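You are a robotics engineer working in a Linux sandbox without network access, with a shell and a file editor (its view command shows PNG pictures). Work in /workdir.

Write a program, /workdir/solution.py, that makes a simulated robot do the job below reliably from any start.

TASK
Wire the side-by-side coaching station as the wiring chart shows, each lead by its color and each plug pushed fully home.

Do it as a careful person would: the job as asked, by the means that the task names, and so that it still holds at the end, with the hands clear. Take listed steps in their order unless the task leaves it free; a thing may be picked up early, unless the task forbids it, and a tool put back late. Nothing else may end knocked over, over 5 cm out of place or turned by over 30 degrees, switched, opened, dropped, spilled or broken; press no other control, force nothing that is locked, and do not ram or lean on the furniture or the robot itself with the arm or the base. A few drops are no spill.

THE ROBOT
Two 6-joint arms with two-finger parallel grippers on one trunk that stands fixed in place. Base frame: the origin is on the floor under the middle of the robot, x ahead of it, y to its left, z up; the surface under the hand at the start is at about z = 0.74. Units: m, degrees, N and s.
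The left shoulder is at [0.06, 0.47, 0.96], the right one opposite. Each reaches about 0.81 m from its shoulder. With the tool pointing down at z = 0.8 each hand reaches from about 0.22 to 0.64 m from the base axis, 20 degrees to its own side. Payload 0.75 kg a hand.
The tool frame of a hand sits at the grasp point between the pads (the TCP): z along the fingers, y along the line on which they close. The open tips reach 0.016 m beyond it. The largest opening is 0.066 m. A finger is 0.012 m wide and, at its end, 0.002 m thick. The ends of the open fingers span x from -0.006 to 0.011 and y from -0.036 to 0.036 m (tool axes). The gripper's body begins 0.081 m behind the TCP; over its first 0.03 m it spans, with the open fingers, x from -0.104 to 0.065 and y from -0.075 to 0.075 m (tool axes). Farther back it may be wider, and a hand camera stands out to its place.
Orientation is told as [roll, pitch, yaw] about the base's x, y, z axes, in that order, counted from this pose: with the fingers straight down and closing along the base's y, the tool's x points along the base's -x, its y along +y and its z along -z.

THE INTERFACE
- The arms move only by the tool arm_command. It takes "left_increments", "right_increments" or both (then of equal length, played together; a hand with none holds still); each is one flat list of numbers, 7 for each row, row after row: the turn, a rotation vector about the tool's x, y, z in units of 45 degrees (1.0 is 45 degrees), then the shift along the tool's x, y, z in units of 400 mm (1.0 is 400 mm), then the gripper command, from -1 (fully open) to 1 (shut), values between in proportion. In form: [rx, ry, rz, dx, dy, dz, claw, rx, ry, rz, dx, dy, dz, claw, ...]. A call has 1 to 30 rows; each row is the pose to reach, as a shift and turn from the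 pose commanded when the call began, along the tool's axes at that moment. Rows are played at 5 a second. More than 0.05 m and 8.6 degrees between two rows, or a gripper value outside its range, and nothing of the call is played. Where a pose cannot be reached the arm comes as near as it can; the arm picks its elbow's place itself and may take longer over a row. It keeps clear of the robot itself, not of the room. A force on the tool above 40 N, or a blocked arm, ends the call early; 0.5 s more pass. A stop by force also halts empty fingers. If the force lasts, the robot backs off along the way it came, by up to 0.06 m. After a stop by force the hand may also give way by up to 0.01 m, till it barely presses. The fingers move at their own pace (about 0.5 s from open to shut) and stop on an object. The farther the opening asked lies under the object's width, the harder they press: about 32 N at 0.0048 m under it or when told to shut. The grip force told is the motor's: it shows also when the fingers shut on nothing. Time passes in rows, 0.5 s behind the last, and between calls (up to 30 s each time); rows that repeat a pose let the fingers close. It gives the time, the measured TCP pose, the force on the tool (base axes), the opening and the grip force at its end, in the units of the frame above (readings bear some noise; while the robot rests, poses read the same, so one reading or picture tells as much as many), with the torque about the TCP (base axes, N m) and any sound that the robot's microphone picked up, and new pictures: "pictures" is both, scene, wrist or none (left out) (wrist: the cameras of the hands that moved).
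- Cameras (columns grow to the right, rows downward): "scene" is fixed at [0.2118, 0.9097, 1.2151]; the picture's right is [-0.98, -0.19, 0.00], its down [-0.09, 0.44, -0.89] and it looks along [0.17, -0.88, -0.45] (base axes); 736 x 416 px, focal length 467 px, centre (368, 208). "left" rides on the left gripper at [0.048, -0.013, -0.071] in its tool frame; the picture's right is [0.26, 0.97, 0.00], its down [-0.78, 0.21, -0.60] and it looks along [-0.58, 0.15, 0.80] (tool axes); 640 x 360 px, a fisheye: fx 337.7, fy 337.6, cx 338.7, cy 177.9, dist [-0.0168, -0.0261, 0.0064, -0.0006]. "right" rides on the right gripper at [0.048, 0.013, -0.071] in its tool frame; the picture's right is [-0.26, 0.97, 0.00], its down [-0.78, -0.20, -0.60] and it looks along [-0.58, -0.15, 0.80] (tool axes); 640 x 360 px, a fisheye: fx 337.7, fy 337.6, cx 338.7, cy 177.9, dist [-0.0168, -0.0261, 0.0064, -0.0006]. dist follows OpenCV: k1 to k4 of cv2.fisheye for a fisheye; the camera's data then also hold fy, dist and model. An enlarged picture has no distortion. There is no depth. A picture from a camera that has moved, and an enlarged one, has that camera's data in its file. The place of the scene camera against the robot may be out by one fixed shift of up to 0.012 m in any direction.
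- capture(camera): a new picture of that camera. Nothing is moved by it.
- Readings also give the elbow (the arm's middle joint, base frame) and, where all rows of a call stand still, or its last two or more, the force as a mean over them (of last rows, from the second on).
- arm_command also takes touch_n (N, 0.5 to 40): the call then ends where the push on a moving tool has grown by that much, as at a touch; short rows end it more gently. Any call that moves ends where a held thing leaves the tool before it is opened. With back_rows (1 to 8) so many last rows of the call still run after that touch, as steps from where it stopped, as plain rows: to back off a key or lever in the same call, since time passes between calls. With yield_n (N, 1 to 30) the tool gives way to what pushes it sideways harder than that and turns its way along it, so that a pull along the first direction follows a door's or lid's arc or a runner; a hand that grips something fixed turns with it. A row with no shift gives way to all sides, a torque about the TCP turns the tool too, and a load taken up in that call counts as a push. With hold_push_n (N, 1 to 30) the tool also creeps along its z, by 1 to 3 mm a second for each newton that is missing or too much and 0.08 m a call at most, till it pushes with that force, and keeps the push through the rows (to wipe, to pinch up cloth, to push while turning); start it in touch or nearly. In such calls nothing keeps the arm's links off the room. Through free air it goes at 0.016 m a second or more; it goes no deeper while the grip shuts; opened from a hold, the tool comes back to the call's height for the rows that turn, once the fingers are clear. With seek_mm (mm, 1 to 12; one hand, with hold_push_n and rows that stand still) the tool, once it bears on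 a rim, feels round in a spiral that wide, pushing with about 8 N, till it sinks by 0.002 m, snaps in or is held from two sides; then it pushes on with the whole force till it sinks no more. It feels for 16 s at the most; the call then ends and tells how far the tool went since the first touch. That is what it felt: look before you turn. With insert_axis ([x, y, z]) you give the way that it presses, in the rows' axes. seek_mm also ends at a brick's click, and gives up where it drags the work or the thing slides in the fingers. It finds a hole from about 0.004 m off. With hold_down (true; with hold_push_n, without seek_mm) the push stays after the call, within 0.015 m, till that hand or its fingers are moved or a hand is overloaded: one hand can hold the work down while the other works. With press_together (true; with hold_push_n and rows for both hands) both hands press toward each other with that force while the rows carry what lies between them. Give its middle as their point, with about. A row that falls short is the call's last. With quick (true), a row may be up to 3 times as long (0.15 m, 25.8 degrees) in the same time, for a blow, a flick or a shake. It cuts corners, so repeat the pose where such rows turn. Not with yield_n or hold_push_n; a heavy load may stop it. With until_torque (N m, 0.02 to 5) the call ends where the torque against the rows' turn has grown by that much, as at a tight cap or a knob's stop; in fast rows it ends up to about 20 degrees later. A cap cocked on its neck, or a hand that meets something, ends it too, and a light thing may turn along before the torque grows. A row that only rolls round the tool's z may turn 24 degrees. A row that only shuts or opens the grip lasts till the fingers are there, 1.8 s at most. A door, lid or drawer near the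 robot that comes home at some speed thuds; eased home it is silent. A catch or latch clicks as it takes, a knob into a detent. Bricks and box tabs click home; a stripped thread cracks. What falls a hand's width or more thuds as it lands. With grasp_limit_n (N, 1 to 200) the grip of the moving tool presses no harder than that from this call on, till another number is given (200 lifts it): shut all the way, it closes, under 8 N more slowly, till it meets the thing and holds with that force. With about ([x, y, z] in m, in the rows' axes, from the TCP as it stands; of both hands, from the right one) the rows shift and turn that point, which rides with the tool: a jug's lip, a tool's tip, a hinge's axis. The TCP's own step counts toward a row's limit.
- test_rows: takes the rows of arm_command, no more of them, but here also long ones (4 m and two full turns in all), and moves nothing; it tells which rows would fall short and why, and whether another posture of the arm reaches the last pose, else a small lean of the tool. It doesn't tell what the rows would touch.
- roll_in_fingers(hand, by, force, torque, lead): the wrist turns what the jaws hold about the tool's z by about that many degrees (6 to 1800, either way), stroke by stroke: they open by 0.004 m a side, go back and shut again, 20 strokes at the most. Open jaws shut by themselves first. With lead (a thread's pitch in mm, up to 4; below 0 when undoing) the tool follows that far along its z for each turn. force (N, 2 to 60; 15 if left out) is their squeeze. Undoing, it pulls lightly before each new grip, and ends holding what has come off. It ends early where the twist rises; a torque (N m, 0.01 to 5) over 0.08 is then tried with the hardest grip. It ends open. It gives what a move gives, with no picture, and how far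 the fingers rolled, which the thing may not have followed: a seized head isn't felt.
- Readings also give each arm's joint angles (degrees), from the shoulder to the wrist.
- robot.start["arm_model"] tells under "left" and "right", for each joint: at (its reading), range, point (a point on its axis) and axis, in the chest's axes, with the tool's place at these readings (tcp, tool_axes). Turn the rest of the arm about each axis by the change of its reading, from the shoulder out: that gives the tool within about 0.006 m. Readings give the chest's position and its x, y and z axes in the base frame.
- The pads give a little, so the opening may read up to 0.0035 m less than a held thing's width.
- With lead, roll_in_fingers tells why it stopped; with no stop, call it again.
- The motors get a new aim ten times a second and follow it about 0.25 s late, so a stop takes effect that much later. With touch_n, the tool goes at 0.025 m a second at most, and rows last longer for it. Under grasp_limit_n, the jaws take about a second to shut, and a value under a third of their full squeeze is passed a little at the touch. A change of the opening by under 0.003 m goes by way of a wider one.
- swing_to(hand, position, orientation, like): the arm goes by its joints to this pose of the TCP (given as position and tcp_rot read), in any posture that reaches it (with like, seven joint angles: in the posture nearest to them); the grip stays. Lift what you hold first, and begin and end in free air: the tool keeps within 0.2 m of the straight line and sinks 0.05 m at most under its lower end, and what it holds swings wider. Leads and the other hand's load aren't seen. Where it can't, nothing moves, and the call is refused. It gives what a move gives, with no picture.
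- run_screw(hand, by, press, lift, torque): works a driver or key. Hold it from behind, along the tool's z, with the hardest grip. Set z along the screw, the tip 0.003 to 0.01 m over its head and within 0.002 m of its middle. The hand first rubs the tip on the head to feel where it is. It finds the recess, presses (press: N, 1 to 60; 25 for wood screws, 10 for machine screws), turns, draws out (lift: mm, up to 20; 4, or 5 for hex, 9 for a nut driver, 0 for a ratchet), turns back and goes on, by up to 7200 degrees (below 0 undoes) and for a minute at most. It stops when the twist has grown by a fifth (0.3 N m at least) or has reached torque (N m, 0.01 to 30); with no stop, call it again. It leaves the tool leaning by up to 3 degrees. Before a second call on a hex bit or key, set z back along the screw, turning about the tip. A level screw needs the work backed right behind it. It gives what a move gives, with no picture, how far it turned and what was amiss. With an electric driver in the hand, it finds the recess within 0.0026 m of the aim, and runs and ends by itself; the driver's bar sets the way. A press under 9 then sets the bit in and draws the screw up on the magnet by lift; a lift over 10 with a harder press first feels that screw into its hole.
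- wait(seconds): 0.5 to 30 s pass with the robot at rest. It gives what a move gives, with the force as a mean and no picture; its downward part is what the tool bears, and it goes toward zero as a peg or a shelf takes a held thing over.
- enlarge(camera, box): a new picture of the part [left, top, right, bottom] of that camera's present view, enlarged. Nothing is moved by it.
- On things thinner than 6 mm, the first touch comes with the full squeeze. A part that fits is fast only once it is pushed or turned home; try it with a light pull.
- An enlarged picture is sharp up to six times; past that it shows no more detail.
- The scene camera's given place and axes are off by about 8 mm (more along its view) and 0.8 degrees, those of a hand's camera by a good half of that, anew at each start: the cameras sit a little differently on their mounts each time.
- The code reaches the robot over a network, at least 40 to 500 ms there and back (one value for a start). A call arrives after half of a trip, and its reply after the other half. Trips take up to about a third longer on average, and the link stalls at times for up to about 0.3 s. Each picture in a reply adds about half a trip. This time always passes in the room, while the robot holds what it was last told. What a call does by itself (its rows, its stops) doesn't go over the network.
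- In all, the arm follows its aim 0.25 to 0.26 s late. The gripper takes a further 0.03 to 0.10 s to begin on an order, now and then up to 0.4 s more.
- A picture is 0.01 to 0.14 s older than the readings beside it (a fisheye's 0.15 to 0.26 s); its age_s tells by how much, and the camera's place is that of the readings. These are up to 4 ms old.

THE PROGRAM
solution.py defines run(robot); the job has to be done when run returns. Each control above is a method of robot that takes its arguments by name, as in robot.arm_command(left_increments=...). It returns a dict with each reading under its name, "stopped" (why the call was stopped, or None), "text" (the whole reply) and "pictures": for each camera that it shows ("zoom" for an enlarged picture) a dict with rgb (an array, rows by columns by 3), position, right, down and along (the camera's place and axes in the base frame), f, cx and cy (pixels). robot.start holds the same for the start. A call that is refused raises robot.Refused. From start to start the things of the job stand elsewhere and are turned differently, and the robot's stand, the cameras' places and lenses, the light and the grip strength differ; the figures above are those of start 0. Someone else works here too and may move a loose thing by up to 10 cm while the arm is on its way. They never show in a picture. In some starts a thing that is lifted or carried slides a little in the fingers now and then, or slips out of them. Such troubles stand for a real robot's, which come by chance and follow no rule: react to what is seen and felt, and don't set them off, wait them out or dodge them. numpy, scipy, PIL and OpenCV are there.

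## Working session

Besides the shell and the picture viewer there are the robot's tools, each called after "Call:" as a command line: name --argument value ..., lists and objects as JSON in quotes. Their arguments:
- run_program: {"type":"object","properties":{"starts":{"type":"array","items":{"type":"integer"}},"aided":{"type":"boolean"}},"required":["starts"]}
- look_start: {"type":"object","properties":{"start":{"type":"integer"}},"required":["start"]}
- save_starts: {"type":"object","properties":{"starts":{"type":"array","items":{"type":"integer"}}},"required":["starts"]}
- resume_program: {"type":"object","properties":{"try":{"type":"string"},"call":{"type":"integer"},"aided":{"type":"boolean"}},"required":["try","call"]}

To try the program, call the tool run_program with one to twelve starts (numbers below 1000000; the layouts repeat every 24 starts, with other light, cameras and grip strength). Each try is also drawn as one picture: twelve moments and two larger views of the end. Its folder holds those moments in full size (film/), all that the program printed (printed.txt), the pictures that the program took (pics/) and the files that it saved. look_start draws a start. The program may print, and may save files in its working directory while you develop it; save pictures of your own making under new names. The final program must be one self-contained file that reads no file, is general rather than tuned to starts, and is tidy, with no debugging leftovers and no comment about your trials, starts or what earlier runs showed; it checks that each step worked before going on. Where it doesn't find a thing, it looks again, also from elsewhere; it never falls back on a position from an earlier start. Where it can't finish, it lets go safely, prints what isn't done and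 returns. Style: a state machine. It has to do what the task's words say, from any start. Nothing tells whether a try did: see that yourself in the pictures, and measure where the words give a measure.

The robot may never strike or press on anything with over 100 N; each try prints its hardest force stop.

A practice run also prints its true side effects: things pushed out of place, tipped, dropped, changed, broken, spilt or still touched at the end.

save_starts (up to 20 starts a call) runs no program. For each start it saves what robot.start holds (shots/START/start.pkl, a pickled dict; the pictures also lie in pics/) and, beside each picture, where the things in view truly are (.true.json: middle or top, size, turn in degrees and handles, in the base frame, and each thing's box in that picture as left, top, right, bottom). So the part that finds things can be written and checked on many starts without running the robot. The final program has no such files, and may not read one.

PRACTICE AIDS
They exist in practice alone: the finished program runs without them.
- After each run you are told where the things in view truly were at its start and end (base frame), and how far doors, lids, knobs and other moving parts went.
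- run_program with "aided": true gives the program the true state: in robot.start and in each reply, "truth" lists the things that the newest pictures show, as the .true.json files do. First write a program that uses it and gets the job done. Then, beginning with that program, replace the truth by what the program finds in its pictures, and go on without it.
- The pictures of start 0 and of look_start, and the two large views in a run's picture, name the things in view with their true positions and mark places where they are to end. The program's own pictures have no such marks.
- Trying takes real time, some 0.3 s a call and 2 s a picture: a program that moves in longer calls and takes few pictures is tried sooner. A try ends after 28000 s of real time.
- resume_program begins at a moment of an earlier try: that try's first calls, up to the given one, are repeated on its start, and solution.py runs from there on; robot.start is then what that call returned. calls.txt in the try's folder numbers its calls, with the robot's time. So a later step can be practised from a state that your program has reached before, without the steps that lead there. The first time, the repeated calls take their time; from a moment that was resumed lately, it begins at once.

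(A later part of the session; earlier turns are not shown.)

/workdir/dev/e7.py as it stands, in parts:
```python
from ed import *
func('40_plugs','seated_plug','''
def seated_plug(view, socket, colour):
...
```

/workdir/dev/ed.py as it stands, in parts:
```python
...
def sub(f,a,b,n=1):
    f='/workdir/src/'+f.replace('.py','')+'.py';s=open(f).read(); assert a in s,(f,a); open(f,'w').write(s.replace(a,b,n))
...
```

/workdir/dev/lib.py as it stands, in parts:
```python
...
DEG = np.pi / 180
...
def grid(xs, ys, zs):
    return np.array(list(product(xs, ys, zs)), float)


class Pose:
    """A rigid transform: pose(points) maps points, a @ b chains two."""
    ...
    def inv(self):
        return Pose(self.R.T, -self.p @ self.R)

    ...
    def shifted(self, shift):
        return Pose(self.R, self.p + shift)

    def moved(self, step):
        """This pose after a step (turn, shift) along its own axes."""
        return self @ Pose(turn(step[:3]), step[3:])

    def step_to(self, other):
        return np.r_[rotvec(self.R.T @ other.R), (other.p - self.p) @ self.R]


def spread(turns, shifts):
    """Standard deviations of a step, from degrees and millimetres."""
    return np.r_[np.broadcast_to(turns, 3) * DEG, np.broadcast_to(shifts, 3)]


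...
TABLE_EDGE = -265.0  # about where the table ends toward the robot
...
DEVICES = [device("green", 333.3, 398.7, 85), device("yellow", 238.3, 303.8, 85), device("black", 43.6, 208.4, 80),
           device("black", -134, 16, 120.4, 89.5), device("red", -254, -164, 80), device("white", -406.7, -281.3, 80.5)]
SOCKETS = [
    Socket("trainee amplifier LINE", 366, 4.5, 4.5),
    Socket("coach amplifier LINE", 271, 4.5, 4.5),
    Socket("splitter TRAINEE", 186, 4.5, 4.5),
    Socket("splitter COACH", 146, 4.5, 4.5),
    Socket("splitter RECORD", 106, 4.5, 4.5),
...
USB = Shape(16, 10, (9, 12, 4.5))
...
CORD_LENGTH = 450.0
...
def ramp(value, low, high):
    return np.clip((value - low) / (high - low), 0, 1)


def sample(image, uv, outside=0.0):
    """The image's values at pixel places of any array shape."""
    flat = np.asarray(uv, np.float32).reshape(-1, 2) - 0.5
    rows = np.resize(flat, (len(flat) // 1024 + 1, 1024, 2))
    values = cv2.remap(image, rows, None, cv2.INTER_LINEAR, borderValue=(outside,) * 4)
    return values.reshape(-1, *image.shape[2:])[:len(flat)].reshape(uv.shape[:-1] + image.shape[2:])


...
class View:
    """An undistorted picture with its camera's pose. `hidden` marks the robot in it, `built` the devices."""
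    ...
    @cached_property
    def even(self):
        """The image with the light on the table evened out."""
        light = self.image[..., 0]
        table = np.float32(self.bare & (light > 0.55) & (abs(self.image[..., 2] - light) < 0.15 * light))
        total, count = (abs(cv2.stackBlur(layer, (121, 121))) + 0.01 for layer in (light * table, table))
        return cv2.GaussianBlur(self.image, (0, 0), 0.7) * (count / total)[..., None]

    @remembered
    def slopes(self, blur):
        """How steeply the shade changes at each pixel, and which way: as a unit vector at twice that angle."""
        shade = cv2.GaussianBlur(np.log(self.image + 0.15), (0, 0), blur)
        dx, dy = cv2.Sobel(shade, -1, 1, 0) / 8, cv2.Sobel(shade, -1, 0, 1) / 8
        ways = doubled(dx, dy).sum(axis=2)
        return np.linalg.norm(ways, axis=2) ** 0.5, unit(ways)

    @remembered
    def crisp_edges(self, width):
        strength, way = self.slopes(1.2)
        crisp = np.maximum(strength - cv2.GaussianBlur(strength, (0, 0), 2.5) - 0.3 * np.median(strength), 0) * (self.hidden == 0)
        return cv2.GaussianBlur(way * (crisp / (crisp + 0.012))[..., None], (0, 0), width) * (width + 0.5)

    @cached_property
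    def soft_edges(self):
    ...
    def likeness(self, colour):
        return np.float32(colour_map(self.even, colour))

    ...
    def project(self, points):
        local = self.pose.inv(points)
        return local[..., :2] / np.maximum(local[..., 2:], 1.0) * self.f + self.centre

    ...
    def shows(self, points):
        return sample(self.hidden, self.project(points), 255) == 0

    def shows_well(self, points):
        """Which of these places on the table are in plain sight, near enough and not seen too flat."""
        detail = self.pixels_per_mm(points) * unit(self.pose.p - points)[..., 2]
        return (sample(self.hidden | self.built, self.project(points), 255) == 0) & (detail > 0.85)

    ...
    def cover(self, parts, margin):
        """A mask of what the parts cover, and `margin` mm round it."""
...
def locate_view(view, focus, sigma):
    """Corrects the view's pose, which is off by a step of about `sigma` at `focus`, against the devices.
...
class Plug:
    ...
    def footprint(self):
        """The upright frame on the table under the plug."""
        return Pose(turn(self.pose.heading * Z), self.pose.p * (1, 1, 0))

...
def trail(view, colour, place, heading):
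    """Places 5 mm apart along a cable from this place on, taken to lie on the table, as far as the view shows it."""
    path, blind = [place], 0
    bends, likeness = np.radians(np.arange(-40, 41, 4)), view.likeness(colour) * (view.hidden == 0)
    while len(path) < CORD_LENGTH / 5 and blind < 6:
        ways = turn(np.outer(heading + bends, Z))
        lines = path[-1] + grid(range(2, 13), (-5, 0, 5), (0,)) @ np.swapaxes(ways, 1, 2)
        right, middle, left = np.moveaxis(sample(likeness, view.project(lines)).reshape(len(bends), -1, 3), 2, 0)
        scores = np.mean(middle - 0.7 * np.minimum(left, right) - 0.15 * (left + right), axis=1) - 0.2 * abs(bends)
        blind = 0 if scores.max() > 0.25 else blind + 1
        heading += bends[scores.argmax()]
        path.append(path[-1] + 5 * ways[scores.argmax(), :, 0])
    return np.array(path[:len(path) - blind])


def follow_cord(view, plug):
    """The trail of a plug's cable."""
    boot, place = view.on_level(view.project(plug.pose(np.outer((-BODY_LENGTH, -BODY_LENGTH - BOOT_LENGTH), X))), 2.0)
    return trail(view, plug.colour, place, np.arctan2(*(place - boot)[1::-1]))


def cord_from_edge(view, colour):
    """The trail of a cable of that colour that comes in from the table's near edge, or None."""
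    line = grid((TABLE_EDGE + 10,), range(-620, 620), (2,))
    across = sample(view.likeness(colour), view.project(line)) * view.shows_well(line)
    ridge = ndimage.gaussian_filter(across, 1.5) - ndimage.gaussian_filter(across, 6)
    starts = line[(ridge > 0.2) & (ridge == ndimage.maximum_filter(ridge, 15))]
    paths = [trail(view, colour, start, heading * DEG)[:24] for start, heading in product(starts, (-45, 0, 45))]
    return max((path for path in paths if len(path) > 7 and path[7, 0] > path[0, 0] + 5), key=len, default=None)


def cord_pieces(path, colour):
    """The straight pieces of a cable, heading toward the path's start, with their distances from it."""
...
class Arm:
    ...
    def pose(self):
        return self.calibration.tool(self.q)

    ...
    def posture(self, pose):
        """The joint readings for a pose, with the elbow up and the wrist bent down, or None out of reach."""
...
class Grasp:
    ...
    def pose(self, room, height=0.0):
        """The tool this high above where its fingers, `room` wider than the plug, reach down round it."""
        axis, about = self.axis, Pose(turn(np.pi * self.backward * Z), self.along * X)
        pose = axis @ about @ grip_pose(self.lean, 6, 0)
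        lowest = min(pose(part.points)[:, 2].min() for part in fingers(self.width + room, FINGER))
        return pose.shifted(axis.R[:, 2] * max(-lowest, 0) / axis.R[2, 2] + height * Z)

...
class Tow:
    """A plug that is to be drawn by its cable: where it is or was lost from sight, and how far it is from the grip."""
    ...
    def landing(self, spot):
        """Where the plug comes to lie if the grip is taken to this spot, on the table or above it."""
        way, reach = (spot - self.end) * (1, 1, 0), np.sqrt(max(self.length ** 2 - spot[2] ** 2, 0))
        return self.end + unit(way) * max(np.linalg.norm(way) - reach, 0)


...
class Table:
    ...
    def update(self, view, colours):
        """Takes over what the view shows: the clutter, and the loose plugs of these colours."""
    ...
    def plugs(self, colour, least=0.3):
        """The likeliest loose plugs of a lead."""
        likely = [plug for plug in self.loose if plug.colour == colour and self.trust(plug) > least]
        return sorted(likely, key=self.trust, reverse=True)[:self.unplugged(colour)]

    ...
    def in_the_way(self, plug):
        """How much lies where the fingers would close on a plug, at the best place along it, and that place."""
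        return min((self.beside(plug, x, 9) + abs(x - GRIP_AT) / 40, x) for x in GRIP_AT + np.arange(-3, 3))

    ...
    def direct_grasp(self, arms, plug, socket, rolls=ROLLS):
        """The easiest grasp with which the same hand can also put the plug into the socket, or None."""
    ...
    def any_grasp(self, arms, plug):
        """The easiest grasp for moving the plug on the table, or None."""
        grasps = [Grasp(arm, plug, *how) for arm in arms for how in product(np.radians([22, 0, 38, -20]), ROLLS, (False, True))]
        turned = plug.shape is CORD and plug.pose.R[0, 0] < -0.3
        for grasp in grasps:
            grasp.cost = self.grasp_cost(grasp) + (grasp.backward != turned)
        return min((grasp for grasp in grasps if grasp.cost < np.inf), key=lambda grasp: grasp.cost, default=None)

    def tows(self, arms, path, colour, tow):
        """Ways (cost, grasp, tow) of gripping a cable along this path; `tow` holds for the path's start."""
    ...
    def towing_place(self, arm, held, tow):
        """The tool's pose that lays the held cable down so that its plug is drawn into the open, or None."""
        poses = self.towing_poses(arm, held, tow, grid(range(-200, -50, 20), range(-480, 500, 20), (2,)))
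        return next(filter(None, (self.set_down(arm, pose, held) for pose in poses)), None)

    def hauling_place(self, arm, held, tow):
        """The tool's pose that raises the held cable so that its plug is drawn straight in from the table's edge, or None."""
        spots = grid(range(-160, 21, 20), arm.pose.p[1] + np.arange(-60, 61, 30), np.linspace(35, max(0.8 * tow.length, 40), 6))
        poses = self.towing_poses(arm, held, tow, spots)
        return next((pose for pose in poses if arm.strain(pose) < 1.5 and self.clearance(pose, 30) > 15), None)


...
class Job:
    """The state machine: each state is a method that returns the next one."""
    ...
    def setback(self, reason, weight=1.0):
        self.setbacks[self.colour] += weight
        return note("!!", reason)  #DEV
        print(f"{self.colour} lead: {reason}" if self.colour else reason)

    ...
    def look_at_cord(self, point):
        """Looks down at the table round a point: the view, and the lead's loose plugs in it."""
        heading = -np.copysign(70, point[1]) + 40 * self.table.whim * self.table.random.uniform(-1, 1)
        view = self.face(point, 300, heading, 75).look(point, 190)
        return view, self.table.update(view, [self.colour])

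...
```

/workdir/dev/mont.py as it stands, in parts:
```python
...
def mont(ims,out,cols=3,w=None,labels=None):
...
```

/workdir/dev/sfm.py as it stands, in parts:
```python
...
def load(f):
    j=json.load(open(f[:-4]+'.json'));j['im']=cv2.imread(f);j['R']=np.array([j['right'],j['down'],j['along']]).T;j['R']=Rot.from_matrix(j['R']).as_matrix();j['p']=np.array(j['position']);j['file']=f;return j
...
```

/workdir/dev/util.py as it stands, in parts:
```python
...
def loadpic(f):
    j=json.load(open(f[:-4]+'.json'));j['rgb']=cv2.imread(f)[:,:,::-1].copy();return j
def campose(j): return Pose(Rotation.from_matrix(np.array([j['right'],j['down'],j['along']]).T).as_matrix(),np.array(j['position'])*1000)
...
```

```bash
cd /workdir; awk '{print $1,$2,$4}' runs/028_start117/calls.txt | awk '$2>500 && $2<1010' | awk '{printf "%s:%d%s ", $1,$2,($3=="enlarge"?"E":($3=="test_rows"?"T":""))}'; echo; echo; grep test_rows runs/028_start117/calls.txt | tr '\n' ';'; cat dev/mont.py
```

```text
268:500 269:501 270:502 271:503 272:504 273:506 274:506E 275:512 276:512E 277:514 278:514 279:515 280:516 281:517 282:518 283:519 284:520 285:520 286:537 287:538 288:539 289:543 290:546 291:547E 292:548T 293:549 294:551 295:552 296:552 297:554 298:555 299:555E 300:561 301:561E 302:563 303:564 304:564 305:568 306:570 307:571 308:576 309:576E 310:580 311:580E 312:583 313:583E 314:586 315:586E 316:589 317:589E 318:593 319:593E 320:604 321:604E 322:604T 323:605 324:606 325:607 326:608 327:610 328:613 329:614 330:615 331:618 332:625 333:625E 334:630 335:630E 336:634 337:634E 338:639 339:639E 340:642 341:642E 342:645 343:645E 344:649 345:649E 346:654 347:654E 348:657 349:657E 350:660 351:660E 352:662 353:662E 354:665 355:665E 356:669 357:669E 358:672 359:672E 360:679 361:679E 362:686 363:686E 364:689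 365:689E 366:692 367:692E 368:695 369:695E 370:701 371:701E 372:704 373:704E 374:707 375:707E 376:710 377:710E 378:713 379:713E 380:716 381:716E 382:720 383:720E 384:723 385:723E 386:729 387:729E 388:735 389:735E 390:738 391:738E 392:741 393:741E 394:744 395:744E 396:752 397:752E 398:755 399:755E 400:758 401:758E 402:761 403:761E 404:764 405:764E 406:767 407:767E 408:771 409:771E 410:776 411:776E 412:782 413:782E 414:786 415:786E 416:789 417:789E 418:792 419:792E 420:798 421:798E 422:801 423:801E 424:805 425:805E 426:808 427:808E 428:811 429:811E 430:814 431:814E 432:817 433:817E 434:822 435:822E 436:827 437:827E 438:833 439:833E 440:836 441:836E 442:840 443:840E 444:844 445:844E 446:848 447:848E 448:851 449:851E 450:854 451:854E 452:858 453:858E 454:861 455:862E 456:864 457:864E 458:869 459:869E 460:872 461:872E 462:877 463:877E 464:881 465:881E 466:886 467:886E 468:890 469:890E 470:895 471:897 472:897E 473:901 474:906 475:906E 476:909 477:909E 478:912 479:912E 480:915 481:915E 482:918 483:919E 484:922 485:922E 486:926 487:926E 488:931 489:931E 490:935 491:935E 492:939 493:939E 494:944 495:944E 496:946 497:946E 498:950 499:950E 500:955 501:955E 502:958 503:958E 504:961 505:961E 506:964 507:964E 508:969 509:969E 510:973 511:973E 512:978 513:978E 514:981 515:982E 516:986 517:986E 518:990 519:990E 520:995 521:995E 522:999 523:999E 524:1003 525:1003E 526:1006 527:1006E 528:1009 529:1009E 

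43 87.4 s test_rows;63 123.3 s test_rows;84 155.6 s test_rows;103 190.9 s test_rows;124 224.6 s test_rows;148 274.1 s test_rows;172 326.5 s test_rows;198 373.3 s test_rows;223 424.6 s test_rows;252 472.3 s test_rows;266 498.4 s test_rows;292 548.8 s test_rows;322 604.9 s test_rows;import sys,cv2,numpy as np
def mont(ims,out,cols=3,w=None,labels=None):
    ims=[cv2.imread(i) if isinstance(i,str) else i for i in ims]
    if w: ims=[cv2.resize(i,(w,int(i.shape[0]*w/i.shape[1])),interpolation=cv2.INTER_AREA if w<i.shape[1] else cv2.INTER_CUBIC) for i in ims]
    W=max(i.shape[1] for i in ims);rows=[]
    for r in range(0,len(ims),cols):
        H=max(i.shape[0] for i in ims[r:r+cols]);row=np.zeros((H,W*cols,3),np.uint8)
        for k,i in enumerate(ims[r:r+cols]):
            row[:i.shape[0],k*W:k*W+i.shape[1]]=i
            if labels: cv2.putText(row,str(labels[r+k]),(k*W+3,14),0,0.5,(255,0,255),1)
        rows.append(row)
    cv2.imwrite(out,np.vstack(rows))
if __name__=='__main__':
    out,cols,w=sys.argv[1],int(sys.argv[2]),int(sys.argv[3]);f=sys.argv[4:]
    mont(f,out,cols,w,[x.split('/')[-1][:-4] for x in f])
```

```bash
cd /workdir/dev; cat > t18.py <<'E'
from util import *
ns=[int(a) for a in sys.argv[3:]]
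ims=[cv2.imread(f'/workdir/runs/028_start117/pics/{n:03d}_zoom.png')[::-1,::-1].copy() for n in ns]
mont(ims,'/workdir/v/a.png',int(sys.argv[1]),int(sys.argv[2]),ns)
E
python t18.py 6 310 291 309 311 313 315 317 319 321 333 335 337 339 349 351 353 355 357 377 379 381 383 403 405 407
```

```text
[ WARN:0@0.566] global loadsave.cpp:275 findDecoder imread_('/workdir/runs/028_start117/pics/291_zoom.png'): can't open/read file: check file path/integrity
Traceback (most recent call last):
  File "/workdir/dev/t18.py", line 3, in <module>
    ims=[cv2.imread(f'/workdir/runs/028_start117/pics/{n:03d}_zoom.png')[::-1,::-1].copy() for n in ns]
         ~~~~~~~~~~~~~~~~~~~~~~~~~~~~~~~~~~~~~~~~~~~~~~~~~~~~~~~~~~~~~~~^^^^^^^^^^^
TypeError: 'NoneType' object is not subscriptable
```

View /workdir/v/a.png

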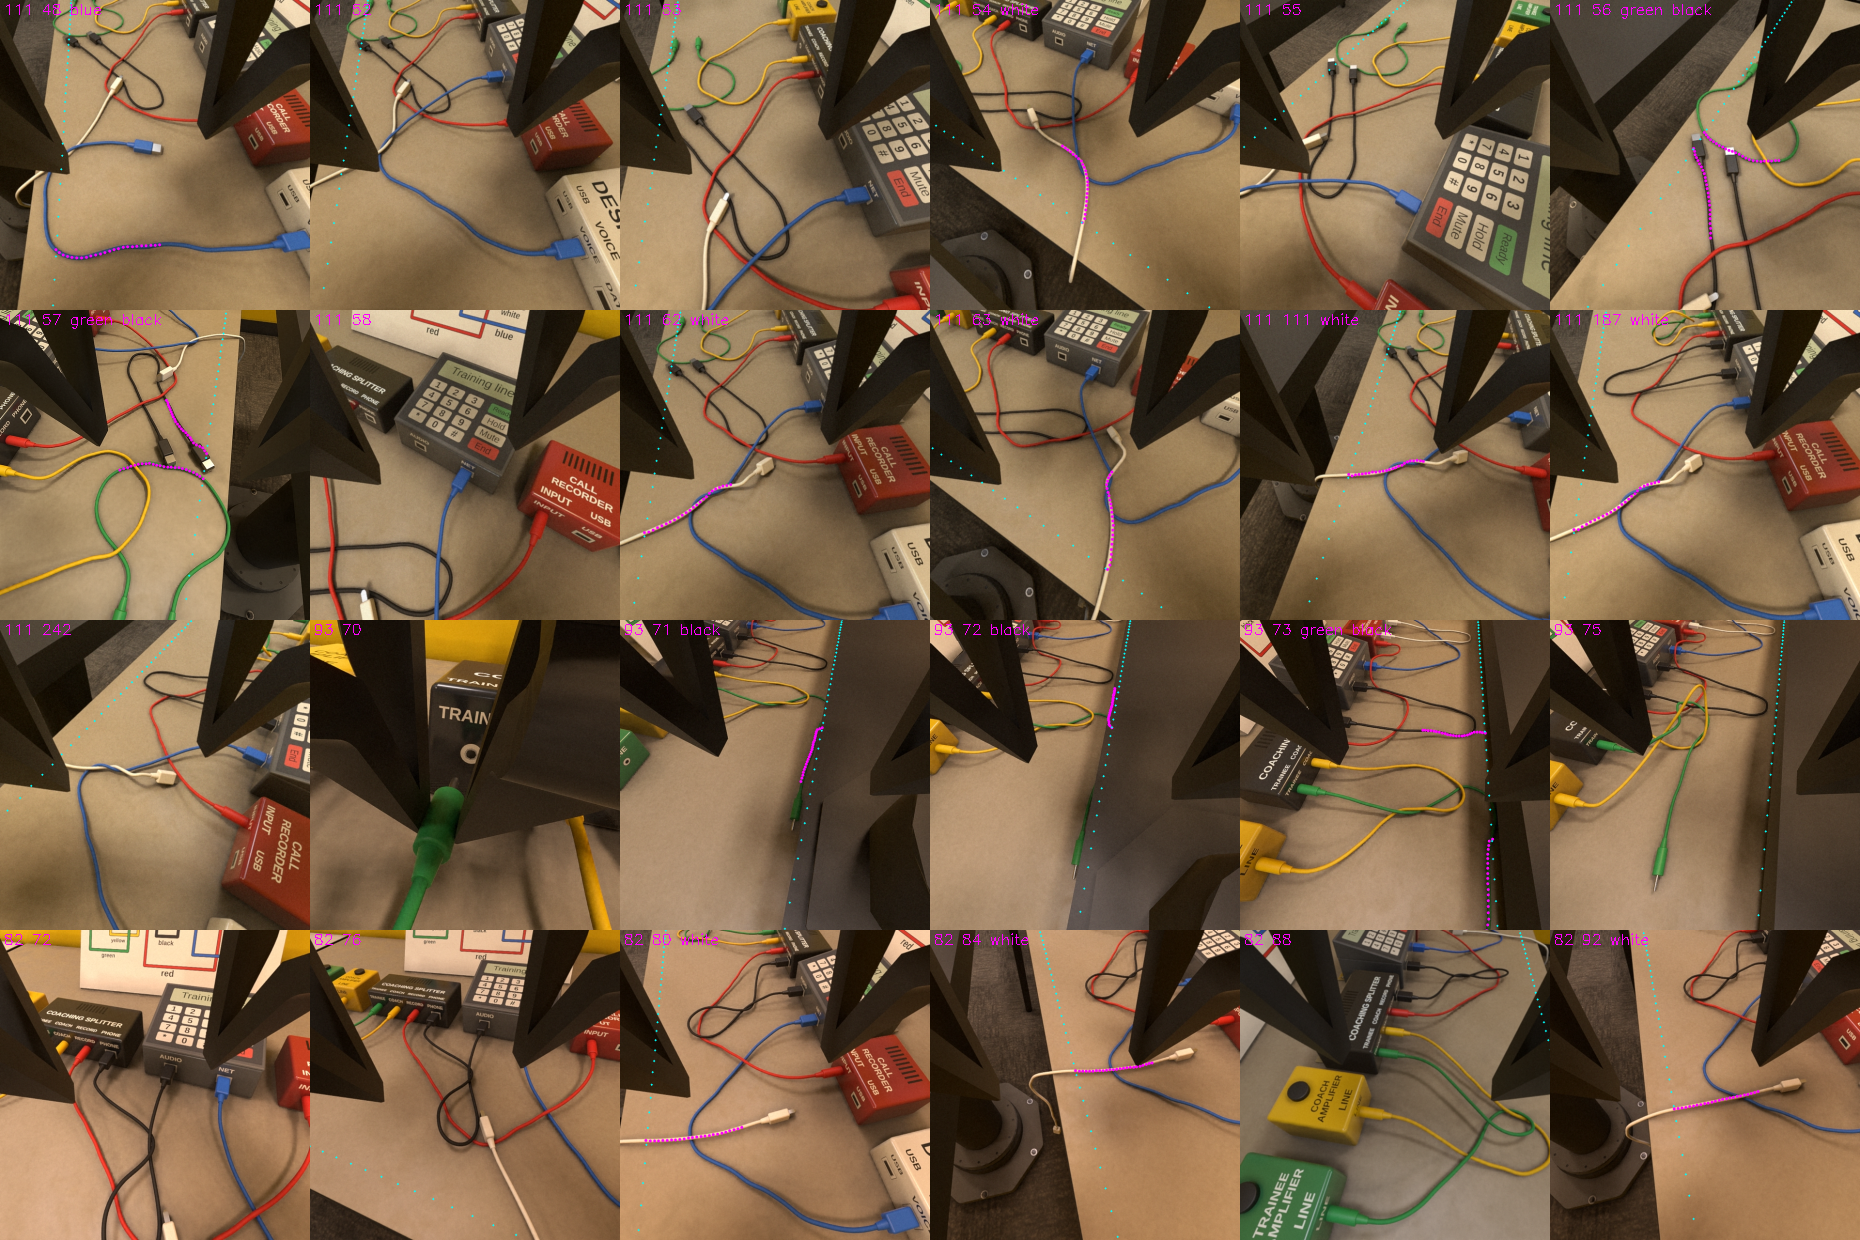

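```bash
cd /workdir/dev; cat > t18.py <<'E'
from util import *
def zooms(r):
    d=f'/workdir/runs/{r}'
    calls=[int(l.split()[0]) for l in open(d+'/calls.txt') if 'enlarge' in l]
    files=sorted(glob.glob(d+'/pics/*_zoom.png'),key=lambda f:int(f.split('/')[-1].split('_')[0]))
    assert len(calls)==len(files),(len(calls),len(files))
    return dict(zip(calls,files))
if __name__=='__main__':
    F=zooms('028_start117')
    ns=[int(a) for a in sys.argv[3:]]
    ims=[cv2.imread(F[n])[::-1,::-1].copy() for n in ns]
    mont(ims,'/workdir/v/a.png',int(sys.argv[1]),int(sys.argv[2]),ns)
E
python t18.py 6 310 291 309 311 313 315 317 319 321 333 335 337 339 349 351 353 355 357 377 379 381 383 403 405 407
```

```text
(no output)
```

View /workdir/v/a.png

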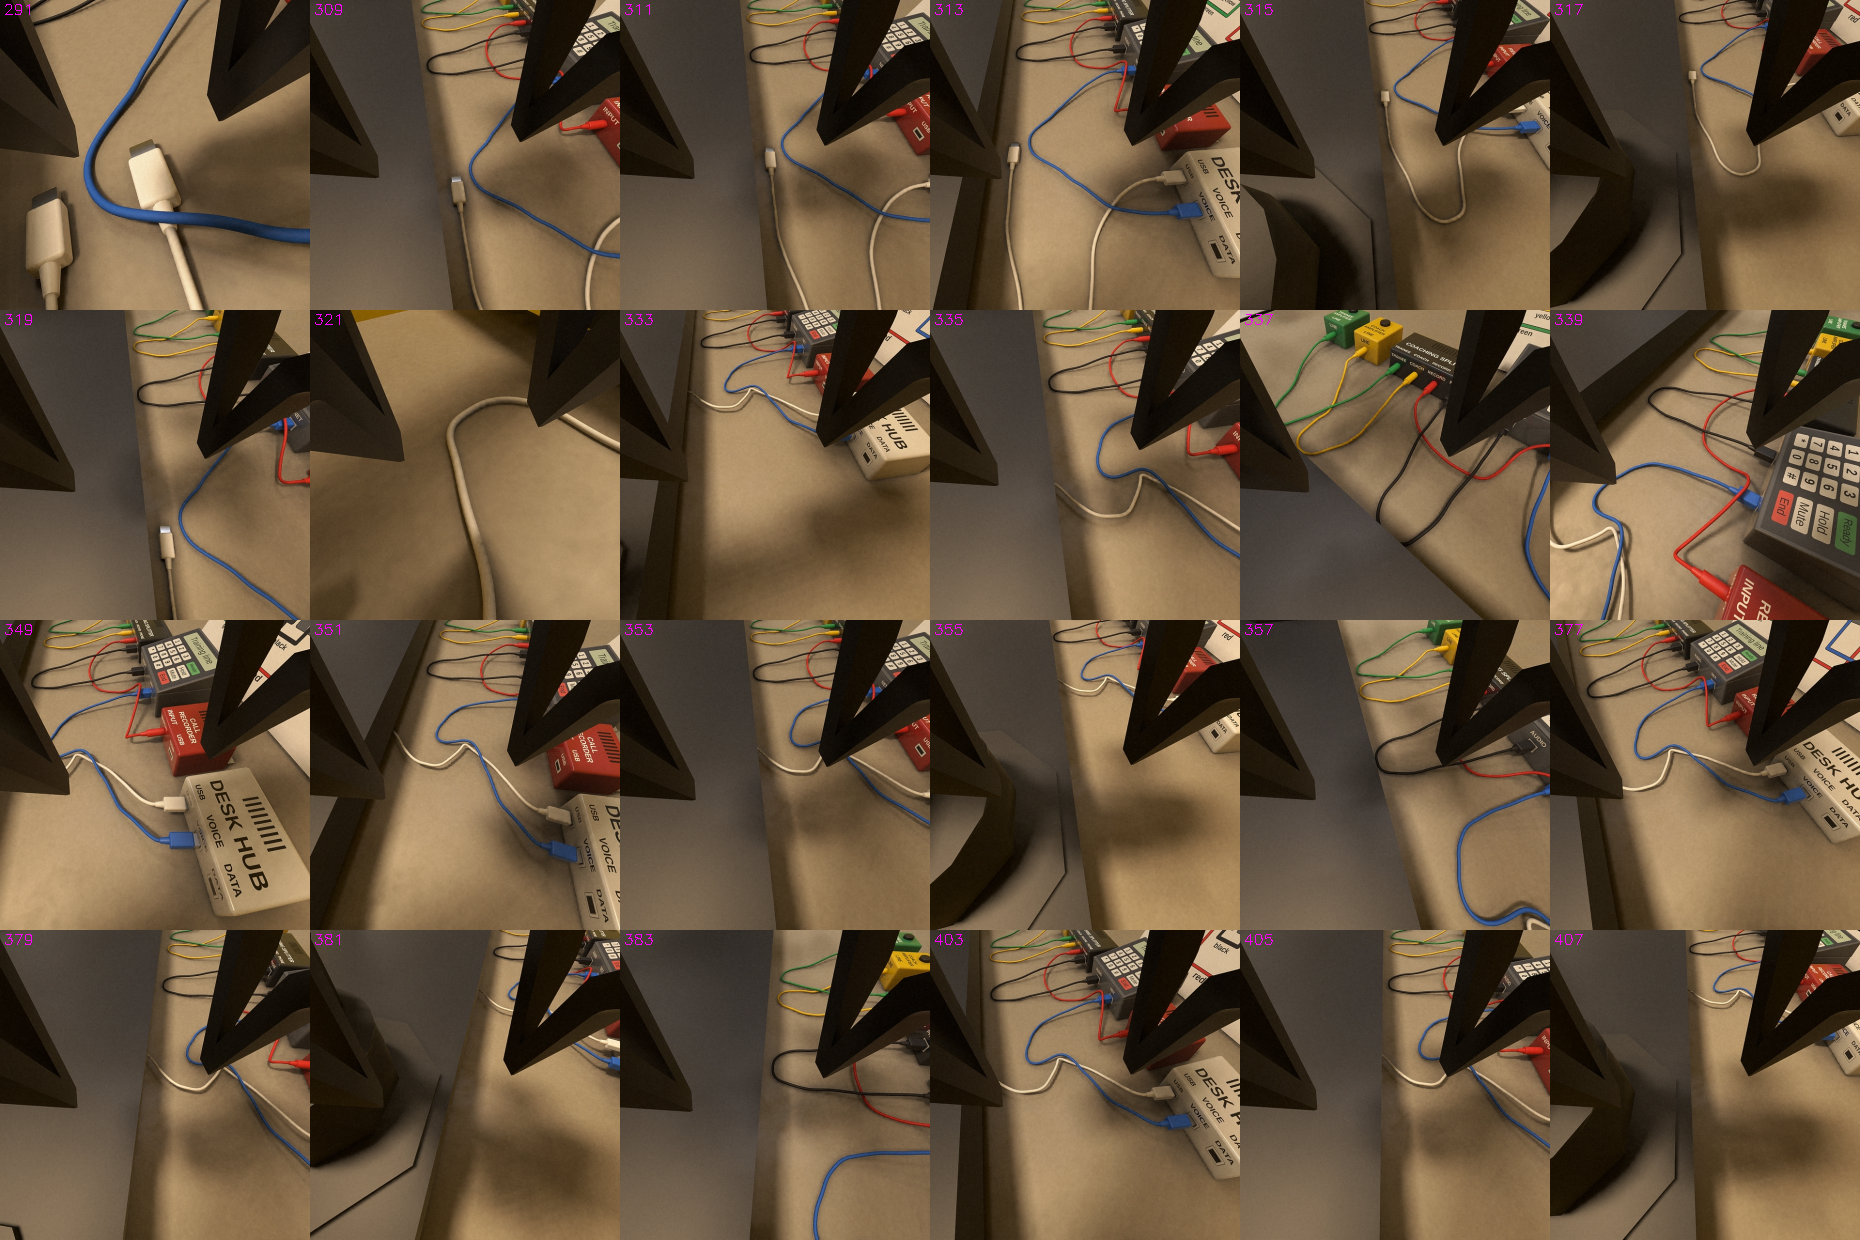

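```bash
cd /workdir/dev; cat t13.py | head -30; cat > t19.py <<'E'
from t18 import *
lib.note=lambda *a:0
F=zooms('028_start117');S=Pose(p=(432,38,740));V={}
for n in (291,309,311,313,315,317,319,333,335,349,351,353,355,377,379,381,403,405,407):
    pic=loadpic(F[n]);v=View(pic,S.inv@campose(pic))
    name='right'
    tool=S.inv@campose(pic)
    dark=np.uint8(cv2.blur(v.rgb,(5,5)).max(axis=2)<42)*255
    v.hidden=cv2.dilate(cv2.morphologyEx(dark,cv2.MORPH_OPEN,np.ones((21,21))),np.ones((5,5)))
    p0=v.pose
    ok=locate_view(v,np.array([0,-150,28.]),spread(3,15))
    print(n,ok is not None,p0.step_to(v.pose)/spread(1,1),v.pose.p,flush=True)
    V[n]=(v.pose.R,v.pose.p,v.hidden,ok is not None)
pickle.dump(V,open('v117.pkl','wb'))
E
timeout 200 python t19.py
```

```text
from util import *
class R: pass
ST.update({4:(0,581,88),3:(0,535,80),15:(0,533,-12),22:(0,535,-25)})
lib.note=lambda *a:0
for s in (0,3,4,17,22):
    r=R();r.start=pickle.load(open(f'/workdir/shots/{s}/start.pkl','rb'));lib.find_station=lambda p:station(s);J=Job(r);t=J.table
    out=[];t0=time.time()
    for so in SOCKETS:
        for h,d in ((80,68),(55,55)):
            out.append([round(J.viewpoint(a,so.centre-10*X-40*a.side*Y,220,-a.side*h,d)[0],1) for a in J.arms])
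    print(s,[min(o) for o in out],round(time.time()-t0,1))
    out=[]
    for x in (-300,-200,-100,0):
        for y in (-500,-300,0,300,500):
            out.append(min(round(J.viewpoint(a,np.array([x,y,0.]),300,-np.copysign(70,y),72)[0],1) for a in J.arms))
    print('   ',out)
291 False [0. 0. 0. 0. 0. 0.] [-177.7 -330.9  120.2]
309 True [-0.1  -3.5  -3.9   9.07 -4.39 16.07] [-267.48 -331.76  265.39]
311 True [ 1.93 -2.1  -2.   14.42 16.48 -6.72] [-275.16 -362.88  296.72]
313 True [ 0.68 -0.31 -2.   -1.91  5.28 -4.95] [-161.41 -388.3   287.61]
315 True [ 4.99 -3.49  1.08 31.48 53.44 -0.26] [-297.03 -455.13  309.95]
317 True [ 0.86  0.71 -0.91 -2.84  5.02 -9.84] [-264.85 -564.69  286.09]
319 True [ -0.18   3.85   0.12 -26.46  16.28 -28.28] [-241.78 -283.83  308.05]
333 False [0. 0. 0. 0. 0. 0.] [-179.1 -513.2  277.5]
335 True [ 0.12 -0.46 -2.1  -1.8   6.57 -4.42] [-254.8  -314.55  291.18]
349 True [ 0.54  0.11 -1.82 -2.86  5.29 -4.31] [ -71.38 -396.06  287.25]
351 True [ 0.8  -0.08 -1.9  -2.3   5.08 -4.69] [-143.25 -392.97  284.82]
353 True [ -1.05   1.24  -2.32 -26.72   6.96  16.59] [-241.51 -370.65  270.1 ]
355 True [ 1.03  0.54 -0.82 -1.46  6.65 -9.76] [-271.91 -563.79  289.66]
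377 True [ 0.04 -0.52 -2.22 -1.51  5.93 -3.88] [-188.61 -374.84  286.59]
379 True [ 0.32 -0.58 -2.32 -3.31  2.69 -1.62] [-246.08 -384.2   285.12]
381 False [0. 0. 0. 0. 0. 0.] [-241.6 -566.3  274.9]
403 True [ 0.24 -0.44 -2.2  -1.53  5.4  -4.09] [-176.7  -379.97  284.94]
405 True [ 0.05 -0.51 -2.42 -3.39  1.78 -2.65] [-255.57 -386.1   280.23]
407 True [ 0.96  0.31 -1.14 -0.56  4.18 -5.49] [-263.34 -566.54  279.29]
```

```bash
cd /workdir/dev; cat > t20.py <<'E'
from t18 import *
lib.note=lambda *a:0
F=zooms('028_start117');S=Pose(p=(432,38,740));V=pickle.load(open('v117.pkl','rb'))
def view(n):
    pic=loadpic(F[n]);v=View(pic,Pose(*V[n][:2]))
    if n in (309,311,315,319,333,353,381): v.pose=(S.inv@campose(pic)).moved(spread((.2,-.45,-2.1),(-2,5.5,-4.5)))
    v.hidden=V[n][2];v.built=v.cover(DEVICES,2.);return v
class R: pass
def job(s=21):
    r=R();r.start=pickle.load(open(f'/workdir/shots/{s}/start.pkl','rb'));lib.find_station=lambda p:S;J=Job(r)
    J.wiring=dict(zip(SOCKETS,'green yellow green yellow red black black blue red white white blue'.split()))
    J.table.seated={s:c for s,c in J.wiring.items() if s.name!='recorder USB'};J.colour='white'
    return J
if __name__=='__main__':
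    J=job();t=J.table;ims=[]
    for n in (309,311,313,315,317,319):
        v=view(n);f=t.update(v,['white'])
        print(n,[(p.middle,round(p.score,2),round(p.pose.heading/DEG),round(p.roll/DEG)) for p in f])
        im=v.rgb[:,:,::-1].copy()
        for p in t.plugs('white'):
            g=t.direct_grasp(J.arms,p,SOCKETS[9]);h=t.any_grasp(J.arms,p)
            print('    hind',t.in_the_way(p),[x and (x.arm.name,round(x.cost,1),round(x.lean/DEG),round(x.roll/DEG),x.backward) for x in (g,h)])
            path=follow_cord(v,p)
            for u in v.project(path): cv2.circle(im,tuple(np.int32(u)),3,(255,0,255),-1)
            for length,piece in list(cord_pieces(path,'white'))[:50:4]:
                h=t.any_grasp(J.arms,piece);print('       ',length,piece.middle,round(t.in_the_way(piece)[0],2),h and (round(h.cost,1),round(h.lean/DEG),round(h.roll/DEG),h.backward))
        ims.append(im[::-1,::-1].copy());ims.append(cv2.resize(cv2.cvtColor(np.uint8(255*t.clutter[:400,100:500].T[::-1]),8),(700,700)))
    mont(ims,'/workdir/v/a.png',6,310)
E
timeout 300 python t20.py
```

```text
309 [(array([-226.9 , -241.34,    5.  ]), np.float64(0.46), 87, 0)]
    hind (np.float64(0.05741400644183159), np.float64(-15.5)) [None, None]
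311 [(array([-226.18, -240.5 ,    5.  ]), np.float64(0.42), 86, 0)]
    hind (np.float64(0.23717989027500153), np.float64(-15.5)) [None, None]
313 [(array([-226.04, -242.84,    5.  ]), np.float64(0.5), 88, 0)]
    hind (np.float64(0.3552778661251068), np.float64(-15.5)) [None, None]
315 []
    hind (np.float64(0.3552778661251068), np.float64(-15.5)) [None, None]
317 []
    hind (np.float64(0.3552778661251068), np.float64(-15.5)) [None, None]
319 [(array([-226.29, -244.37,    5.  ]), np.float64(0.52), 86, 0)]
    hind (np.float64(0.2771202325820923), np.float64(-15.5)) [None, None]
```

```bash
cd /workdir; md5sum solution.py dev/final_v9.py; diff -rq src dev/src_v9
```

```text
b688c7491908c80490ace930cdc87f81  solution.py
b688c7491908c80490ace930cdc87f81  dev/final_v9.py
```

View /workdir/v/a.png

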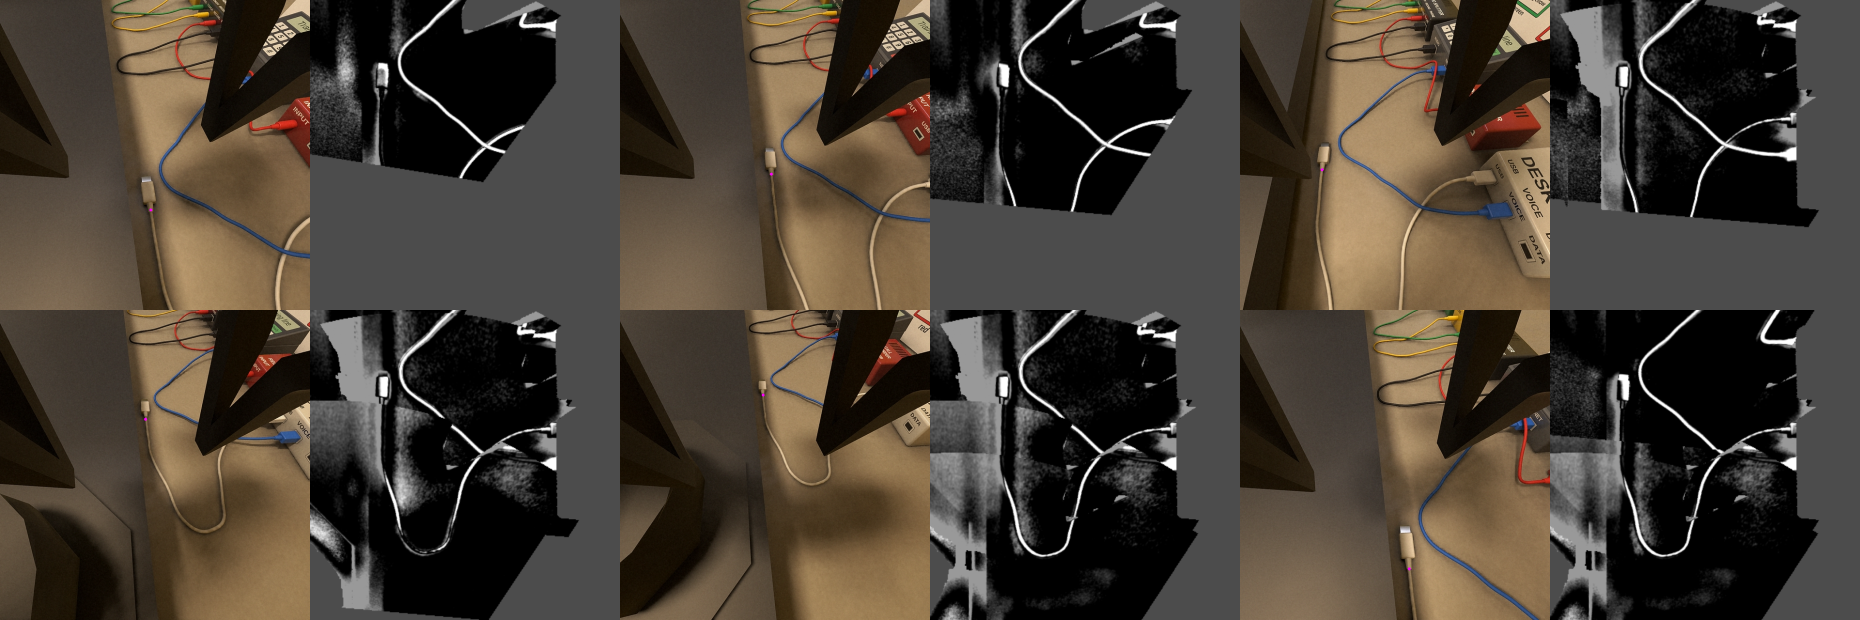

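```bash
cd /workdir/dev; cat ed.py; cat > e9.py <<'E'
from ed import *
sub('20_view','''    @remembered
    def tone(self, colour):''','''    @remembered
    def strands(self, colour):
        """Where a cable of that colour shows. In shade, a white one is told by being paler than what lies beside it."""
        pale = cv2.morphologyEx(np.log(self.even.min(axis=2) + 0.05), cv2.MORPH_TOPHAT, np.ones((13, 13)))
        return np.maximum(self.likeness(colour), ramp(pale, 0.15, 0.35) * (colour == "white")) * (self.hidden == 0)

    @remembered
    def tone(self, colour):''')
sub('40_plugs','''np.radians(np.arange(-40, 41, 4)), view.likeness(colour) * (view.hidden == 0)''','''np.radians(np.arange(-40, 41, 4)), view.strands(colour)''')
sub('40_plugs','''    line = grid((TABLE_EDGE + 10,), range(-620, 620), (2,))
    across = sample(view.likeness(colour), view.project(line)) * view.shows_well(line)
    ridge = ndimage.gaussian_filter(across, 1.5) - ndimage.gaussian_filter(across, 6)
    starts = line[(ridge > 0.2) & (ridge == ndimage.maximum_filter(ridge, 15))]
    paths = [trail(view, colour, start, heading * DEG)[:24] for start, heading in product(starts, (-45, 0, 45))]
    return max((path for path in paths if len(path) > 7 and path[7, 0] > path[0, 0] + 5), key=len, default=None)
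''','''    for inset in (10, 45):  # the robot's plate may hide the edge itself
        line = grid((TABLE_EDGE + inset,), range(-620, 620), (2,))
        across = sample(view.strands(colour), view.project(line)) * view.shows_well(line)
        ridge = ndimage.gaussian_filter(across, 1.5) - ndimage.gaussian_filter(across, 6)
        starts = line[(ridge > 0.2) & (ridge == ndimage.maximum_filter(ridge, 15))]
        paths = [trail(view, colour, start, heading * DEG)[:24] for start, heading in product(starts, (-45, 0, 45))]
        if inward := [path for path in paths if len(path) > 7 and path[7, 0] > path[0, 0] + 5]:
            return max(inward, key=len)
    return None
''')
E
grep -n "def sub" -A8 ed.py | head -12
```

```text
import re
def sub(f,a,b,n=1):
    f='/workdir/src/'+f.replace('.py','')+'.py';s=open(f).read(); assert a in s,(f,a); open(f,'w').write(s.replace(a,b,n))
def func(f,name,new):
    """replace a whole def (top level or method) by new text"""
    f='/workdir/src/'+f.replace('.py','')+'.py';L=open(f).read().split('\n')
    i=[k for k,l in enumerate(L) if re.match(r' *def %s\('%name,l)];assert len(i)==1,(name,i);i=i[0];ind=len(L[i])-len(L[i].lstrip());j=i+1
    while j<len(L) and (not L[j].strip() or len(L[j])-len(L[j].lstrip())>ind): j+=1
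    while not L[j-1].strip(): j-=1
    open(f,'w').write('\n'.join(L[:i]+(new.strip('\n').split('\n') if new else [])+L[j+(not new):]))
2:def sub(f,a,b,n=1):
3-    f='/workdir/src/'+f.replace('.py','')+'.py';s=open(f).read(); assert a in s,(f,a); open(f,'w').write(s.replace(a,b,n))
4-def func(f,name,new):
5-    """replace a whole def (top level or method) by new text"""
6-    f='/workdir/src/'+f.replace('.py','')+'.py';L=open(f).read().split('\n')
7-    i=[k for k,l in enumerate(L) if re.match(r' *def %s\('%name,l)];assert len(i)==1,(name,i);i=i[0];ind=len(L[i])-len(L[i].lstrip());j=i+1
8-    while j<len(L) and (not L[j].strip() or len(L[j])-len(L[j].lstrip())>ind): j+=1
9-    while not L[j-1].strip(): j-=1
10-    open(f,'w').write('\n'.join(L[:i]+(new.strip('\n').split('\n') if new else [])+L[j+(not new):]))
```

```bash
cd /workdir/dev; cat >> e9.py <<'E'
sub('70_plan','''        return self.end[0] < TABLE_EDGE + 33''','''        return self.end[0] < TABLE_EDGE + 50''')
sub('80_job','''    def tows_from_other_end(self):''','''    def trace_cord(self, plug):
        """The cable's way from this plug as far as the table's edge, with another look where it is lost from sight."""
        path = follow_cord(self.look_at_cord(plug.footprint(-130 * X))[0], plug)
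        for _ in range(2):
            if 3 < len(path) < CORD_LENGTH / 5 and path[:, 0].min() > TABLE_EDGE + 30:
                heading = np.arctan2(*(path[-1] - path[-3])[1::-1])
                path = np.vstack([path[:-1], trail(self.look_at_cord(path[-1])[0], plug.colour, path[-1], heading)])
        return path[:np.cumprod(path[1:round(CORD_LENGTH / 5), 0] > TABLE_EDGE).sum() + 1]

    def tows_from_other_end(self):''')
sub('80_job','''            path = follow_cord(self.look_at_cord(ends[0].footprint(-130 * X))[0], ends[0])
            path = path[np.cumprod(path[1:, 0] > TABLE_EDGE).sum()::-1]
''','''            path = self.trace_cord(ends[0])[::-1]
''')
sub('80_job','''        if not options:
            return self.choose
        _, self.grasp, self.tow''','''        if not options:
            self.setback("no piece of its cable can be gripped", 0.75)
            return self.choose
        _, self.grasp, self.tow''')
E
python e9.py; cat /workdir/src/[0-9]*.py > lib.py
cat > t21.py <<'E'
from t20 import *
J=job();t=J.table;ims=[];N=[]
def dots(v,im,path,c):
    if path is not None:
        for u in v.project(path): cv2.circle(im,tuple(np.int32(u)),3,c,-1)
def plan(opts):
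    if not opts: print('    none');return
    c,g,tow=min(opts,key=lambda o:o[0]);a=g.arm
    print('    ',len(opts),round(c,1),a.name,g.plug.middle,round(g.plug.pose.heading/DEG),round(g.lean/DEG),round(g.roll/DEG),g.backward,tow)
    goal=g.pose(7);a.q=a.posture(goal.shifted(20*Z));a.gap=3;held=replace(g.plug,pose=goal.inv@g.axis)
    if tow.at_edge:
        p=t.hauling_place(a,held,tow)
        if p:
            tow=replace(tow,end=tow.landing(p(held.middle)),least=-10);a.q=a.posture(p)
        print('      haul',p and p(held.middle),tow)
    p=t.towing_place(a,held,tow);print('      down',p and p(held.middle),p and tow.landing(p.p))
for n in (309,311,313,315,317,319):
    v=view(n);f=t.update(v,['white']);im=v.rgb[:,:,::-1].copy();print(n)
    for p in t.plugs('white'):
        path=follow_cord(v,p);dots(v,im,path,(255,0,255))
        if n in (313,315,317): plan(t.tows(J.arms,path,'white',Tow(p.middle,25)))
    ims.append(im[::-1,::-1].copy());N.append(n)
J=job();t=J.table
for n in (333,335,349,351,353,355,377,379,381,403,405,407):
    v=view(n);f=t.update(v,[]);im=v.rgb[:,:,::-1].copy();print(n)
    dots(v,im,follow_cord(v,Plug('white',Pose(p=SOCKETS[10].centre))),(255,255,0))
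    path=cord_from_edge(v,'white');dots(v,im,path,(255,0,255))
    if path is not None and n in (335,351,379,405): plan(t.tows(J.arms,path,'white',Tow(path[0],250)))
    ims.append(im[::-1,::-1].copy());N.append(n)
for n in (309,313,315,335,351,379): ims.append(cv2.cvtColor(np.uint8(255*view(n).strands('white'))[::-1,::-1],8));N.append(n)
mont(ims,'/workdir/v/a.png',6,310,N)
E
time timeout 300 python t21.py
```

```text
309
311
313
     3 6.8 right [-211.53 -396.93    2.  ] 109 38 12 False Tow(end=array([-226.04, -242.84,    5.  ]), length=160.0, least=40.0)
      haul [ -72.49 -413.31  128.  ] Tow(end=array([-136.74, -341.98,    5.  ]), length=160.0, least=-10)
      down [ -53.32 -491.15    4.5 ] [-127.1  -359.17    5.  ]
315
     5 6.0 right [-206.87 -405.58    2.  ] 105 22 12 False Tow(end=array([-226.04, -242.84,    5.  ]), length=170.0, least=40.0)
      haul [ -52.94 -448.99   75.4 ] Tow(end=array([-150.92, -332.31,    5.  ]), length=170.0, least=-10)
      down [ -73.93 -491.5     4.5 ] [-145.76 -342.96    5.  ]
317
     5 6.3 right [-218.64 -376.35    2.  ] 107 22 22 False Tow(end=array([-226.04, -242.84,    5.  ]), length=140.0, least=40.0)
      haul [ -72.72 -418.54   65.8 ] Tow(end=array([-153.97, -325.43,    5.  ]), length=140.0, least=-10)
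      down [ -52.03 -430.27    4.5 ] [-145.82 -333.86    5.  ]
319
333
335
     5 1.5 right [-208.28 -234.27    2.  ] 150 22 0 False Tow(end=array([-220., -225.,    2.]), length=265.0, least=40.0)
      haul [  32.18 -300.58  176.6 ] Tow(end=array([-157.08, -243.86,    2.  ]), length=265.0, least=-10)
      down [ -52.03 -470.27    4.5 ] [-157.08 -243.86    2.  ]
349
351
     5 4.0 right [-218.17 -227.78    2.  ] 144 22 12 False Tow(end=array([-255., -187.,    2.]), length=305.0, least=40.0)
      haul [  11.7  -292.65  202.2 ] Tow(end=array([-200.6 , -208.55,    2.  ]), length=305.0, least=-10)
      down [ -51.92 -490.19    4.5 ] [-192.26 -224.26    2.  ]
353
355
377
379
     5 2.8 right [-176.25 -237.94    2.  ] -177 0 0 True Tow(end=array([-220., -230.,    2.]), length=295.0, least=40.0)
      haul [  12.76 -300.07  155.6 ] Tow(end=array([-220., -230.,    2.]), length=295.0, least=-10)
      down [ -50.07 -448.39    4.5 ] [-220. -230.    2.]
381
403
405
     5 2.9 right [-190.3  -237.26    2.  ] 168 22 0 False Tow(end=array([-220., -220.,    2.]), length=285.0, least=40.0)
      haul [  12.42 -301.83  150.8 ] Tow(end=array([-215.69, -221.52,    2.  ]), length=285.0, least=-10)
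      down [ -70.66 -429.05    4.5 ] [-215.69 -221.52    2.  ]
407
real	0m22.640s
user	0m20.180s
sys	0m1.304s
```

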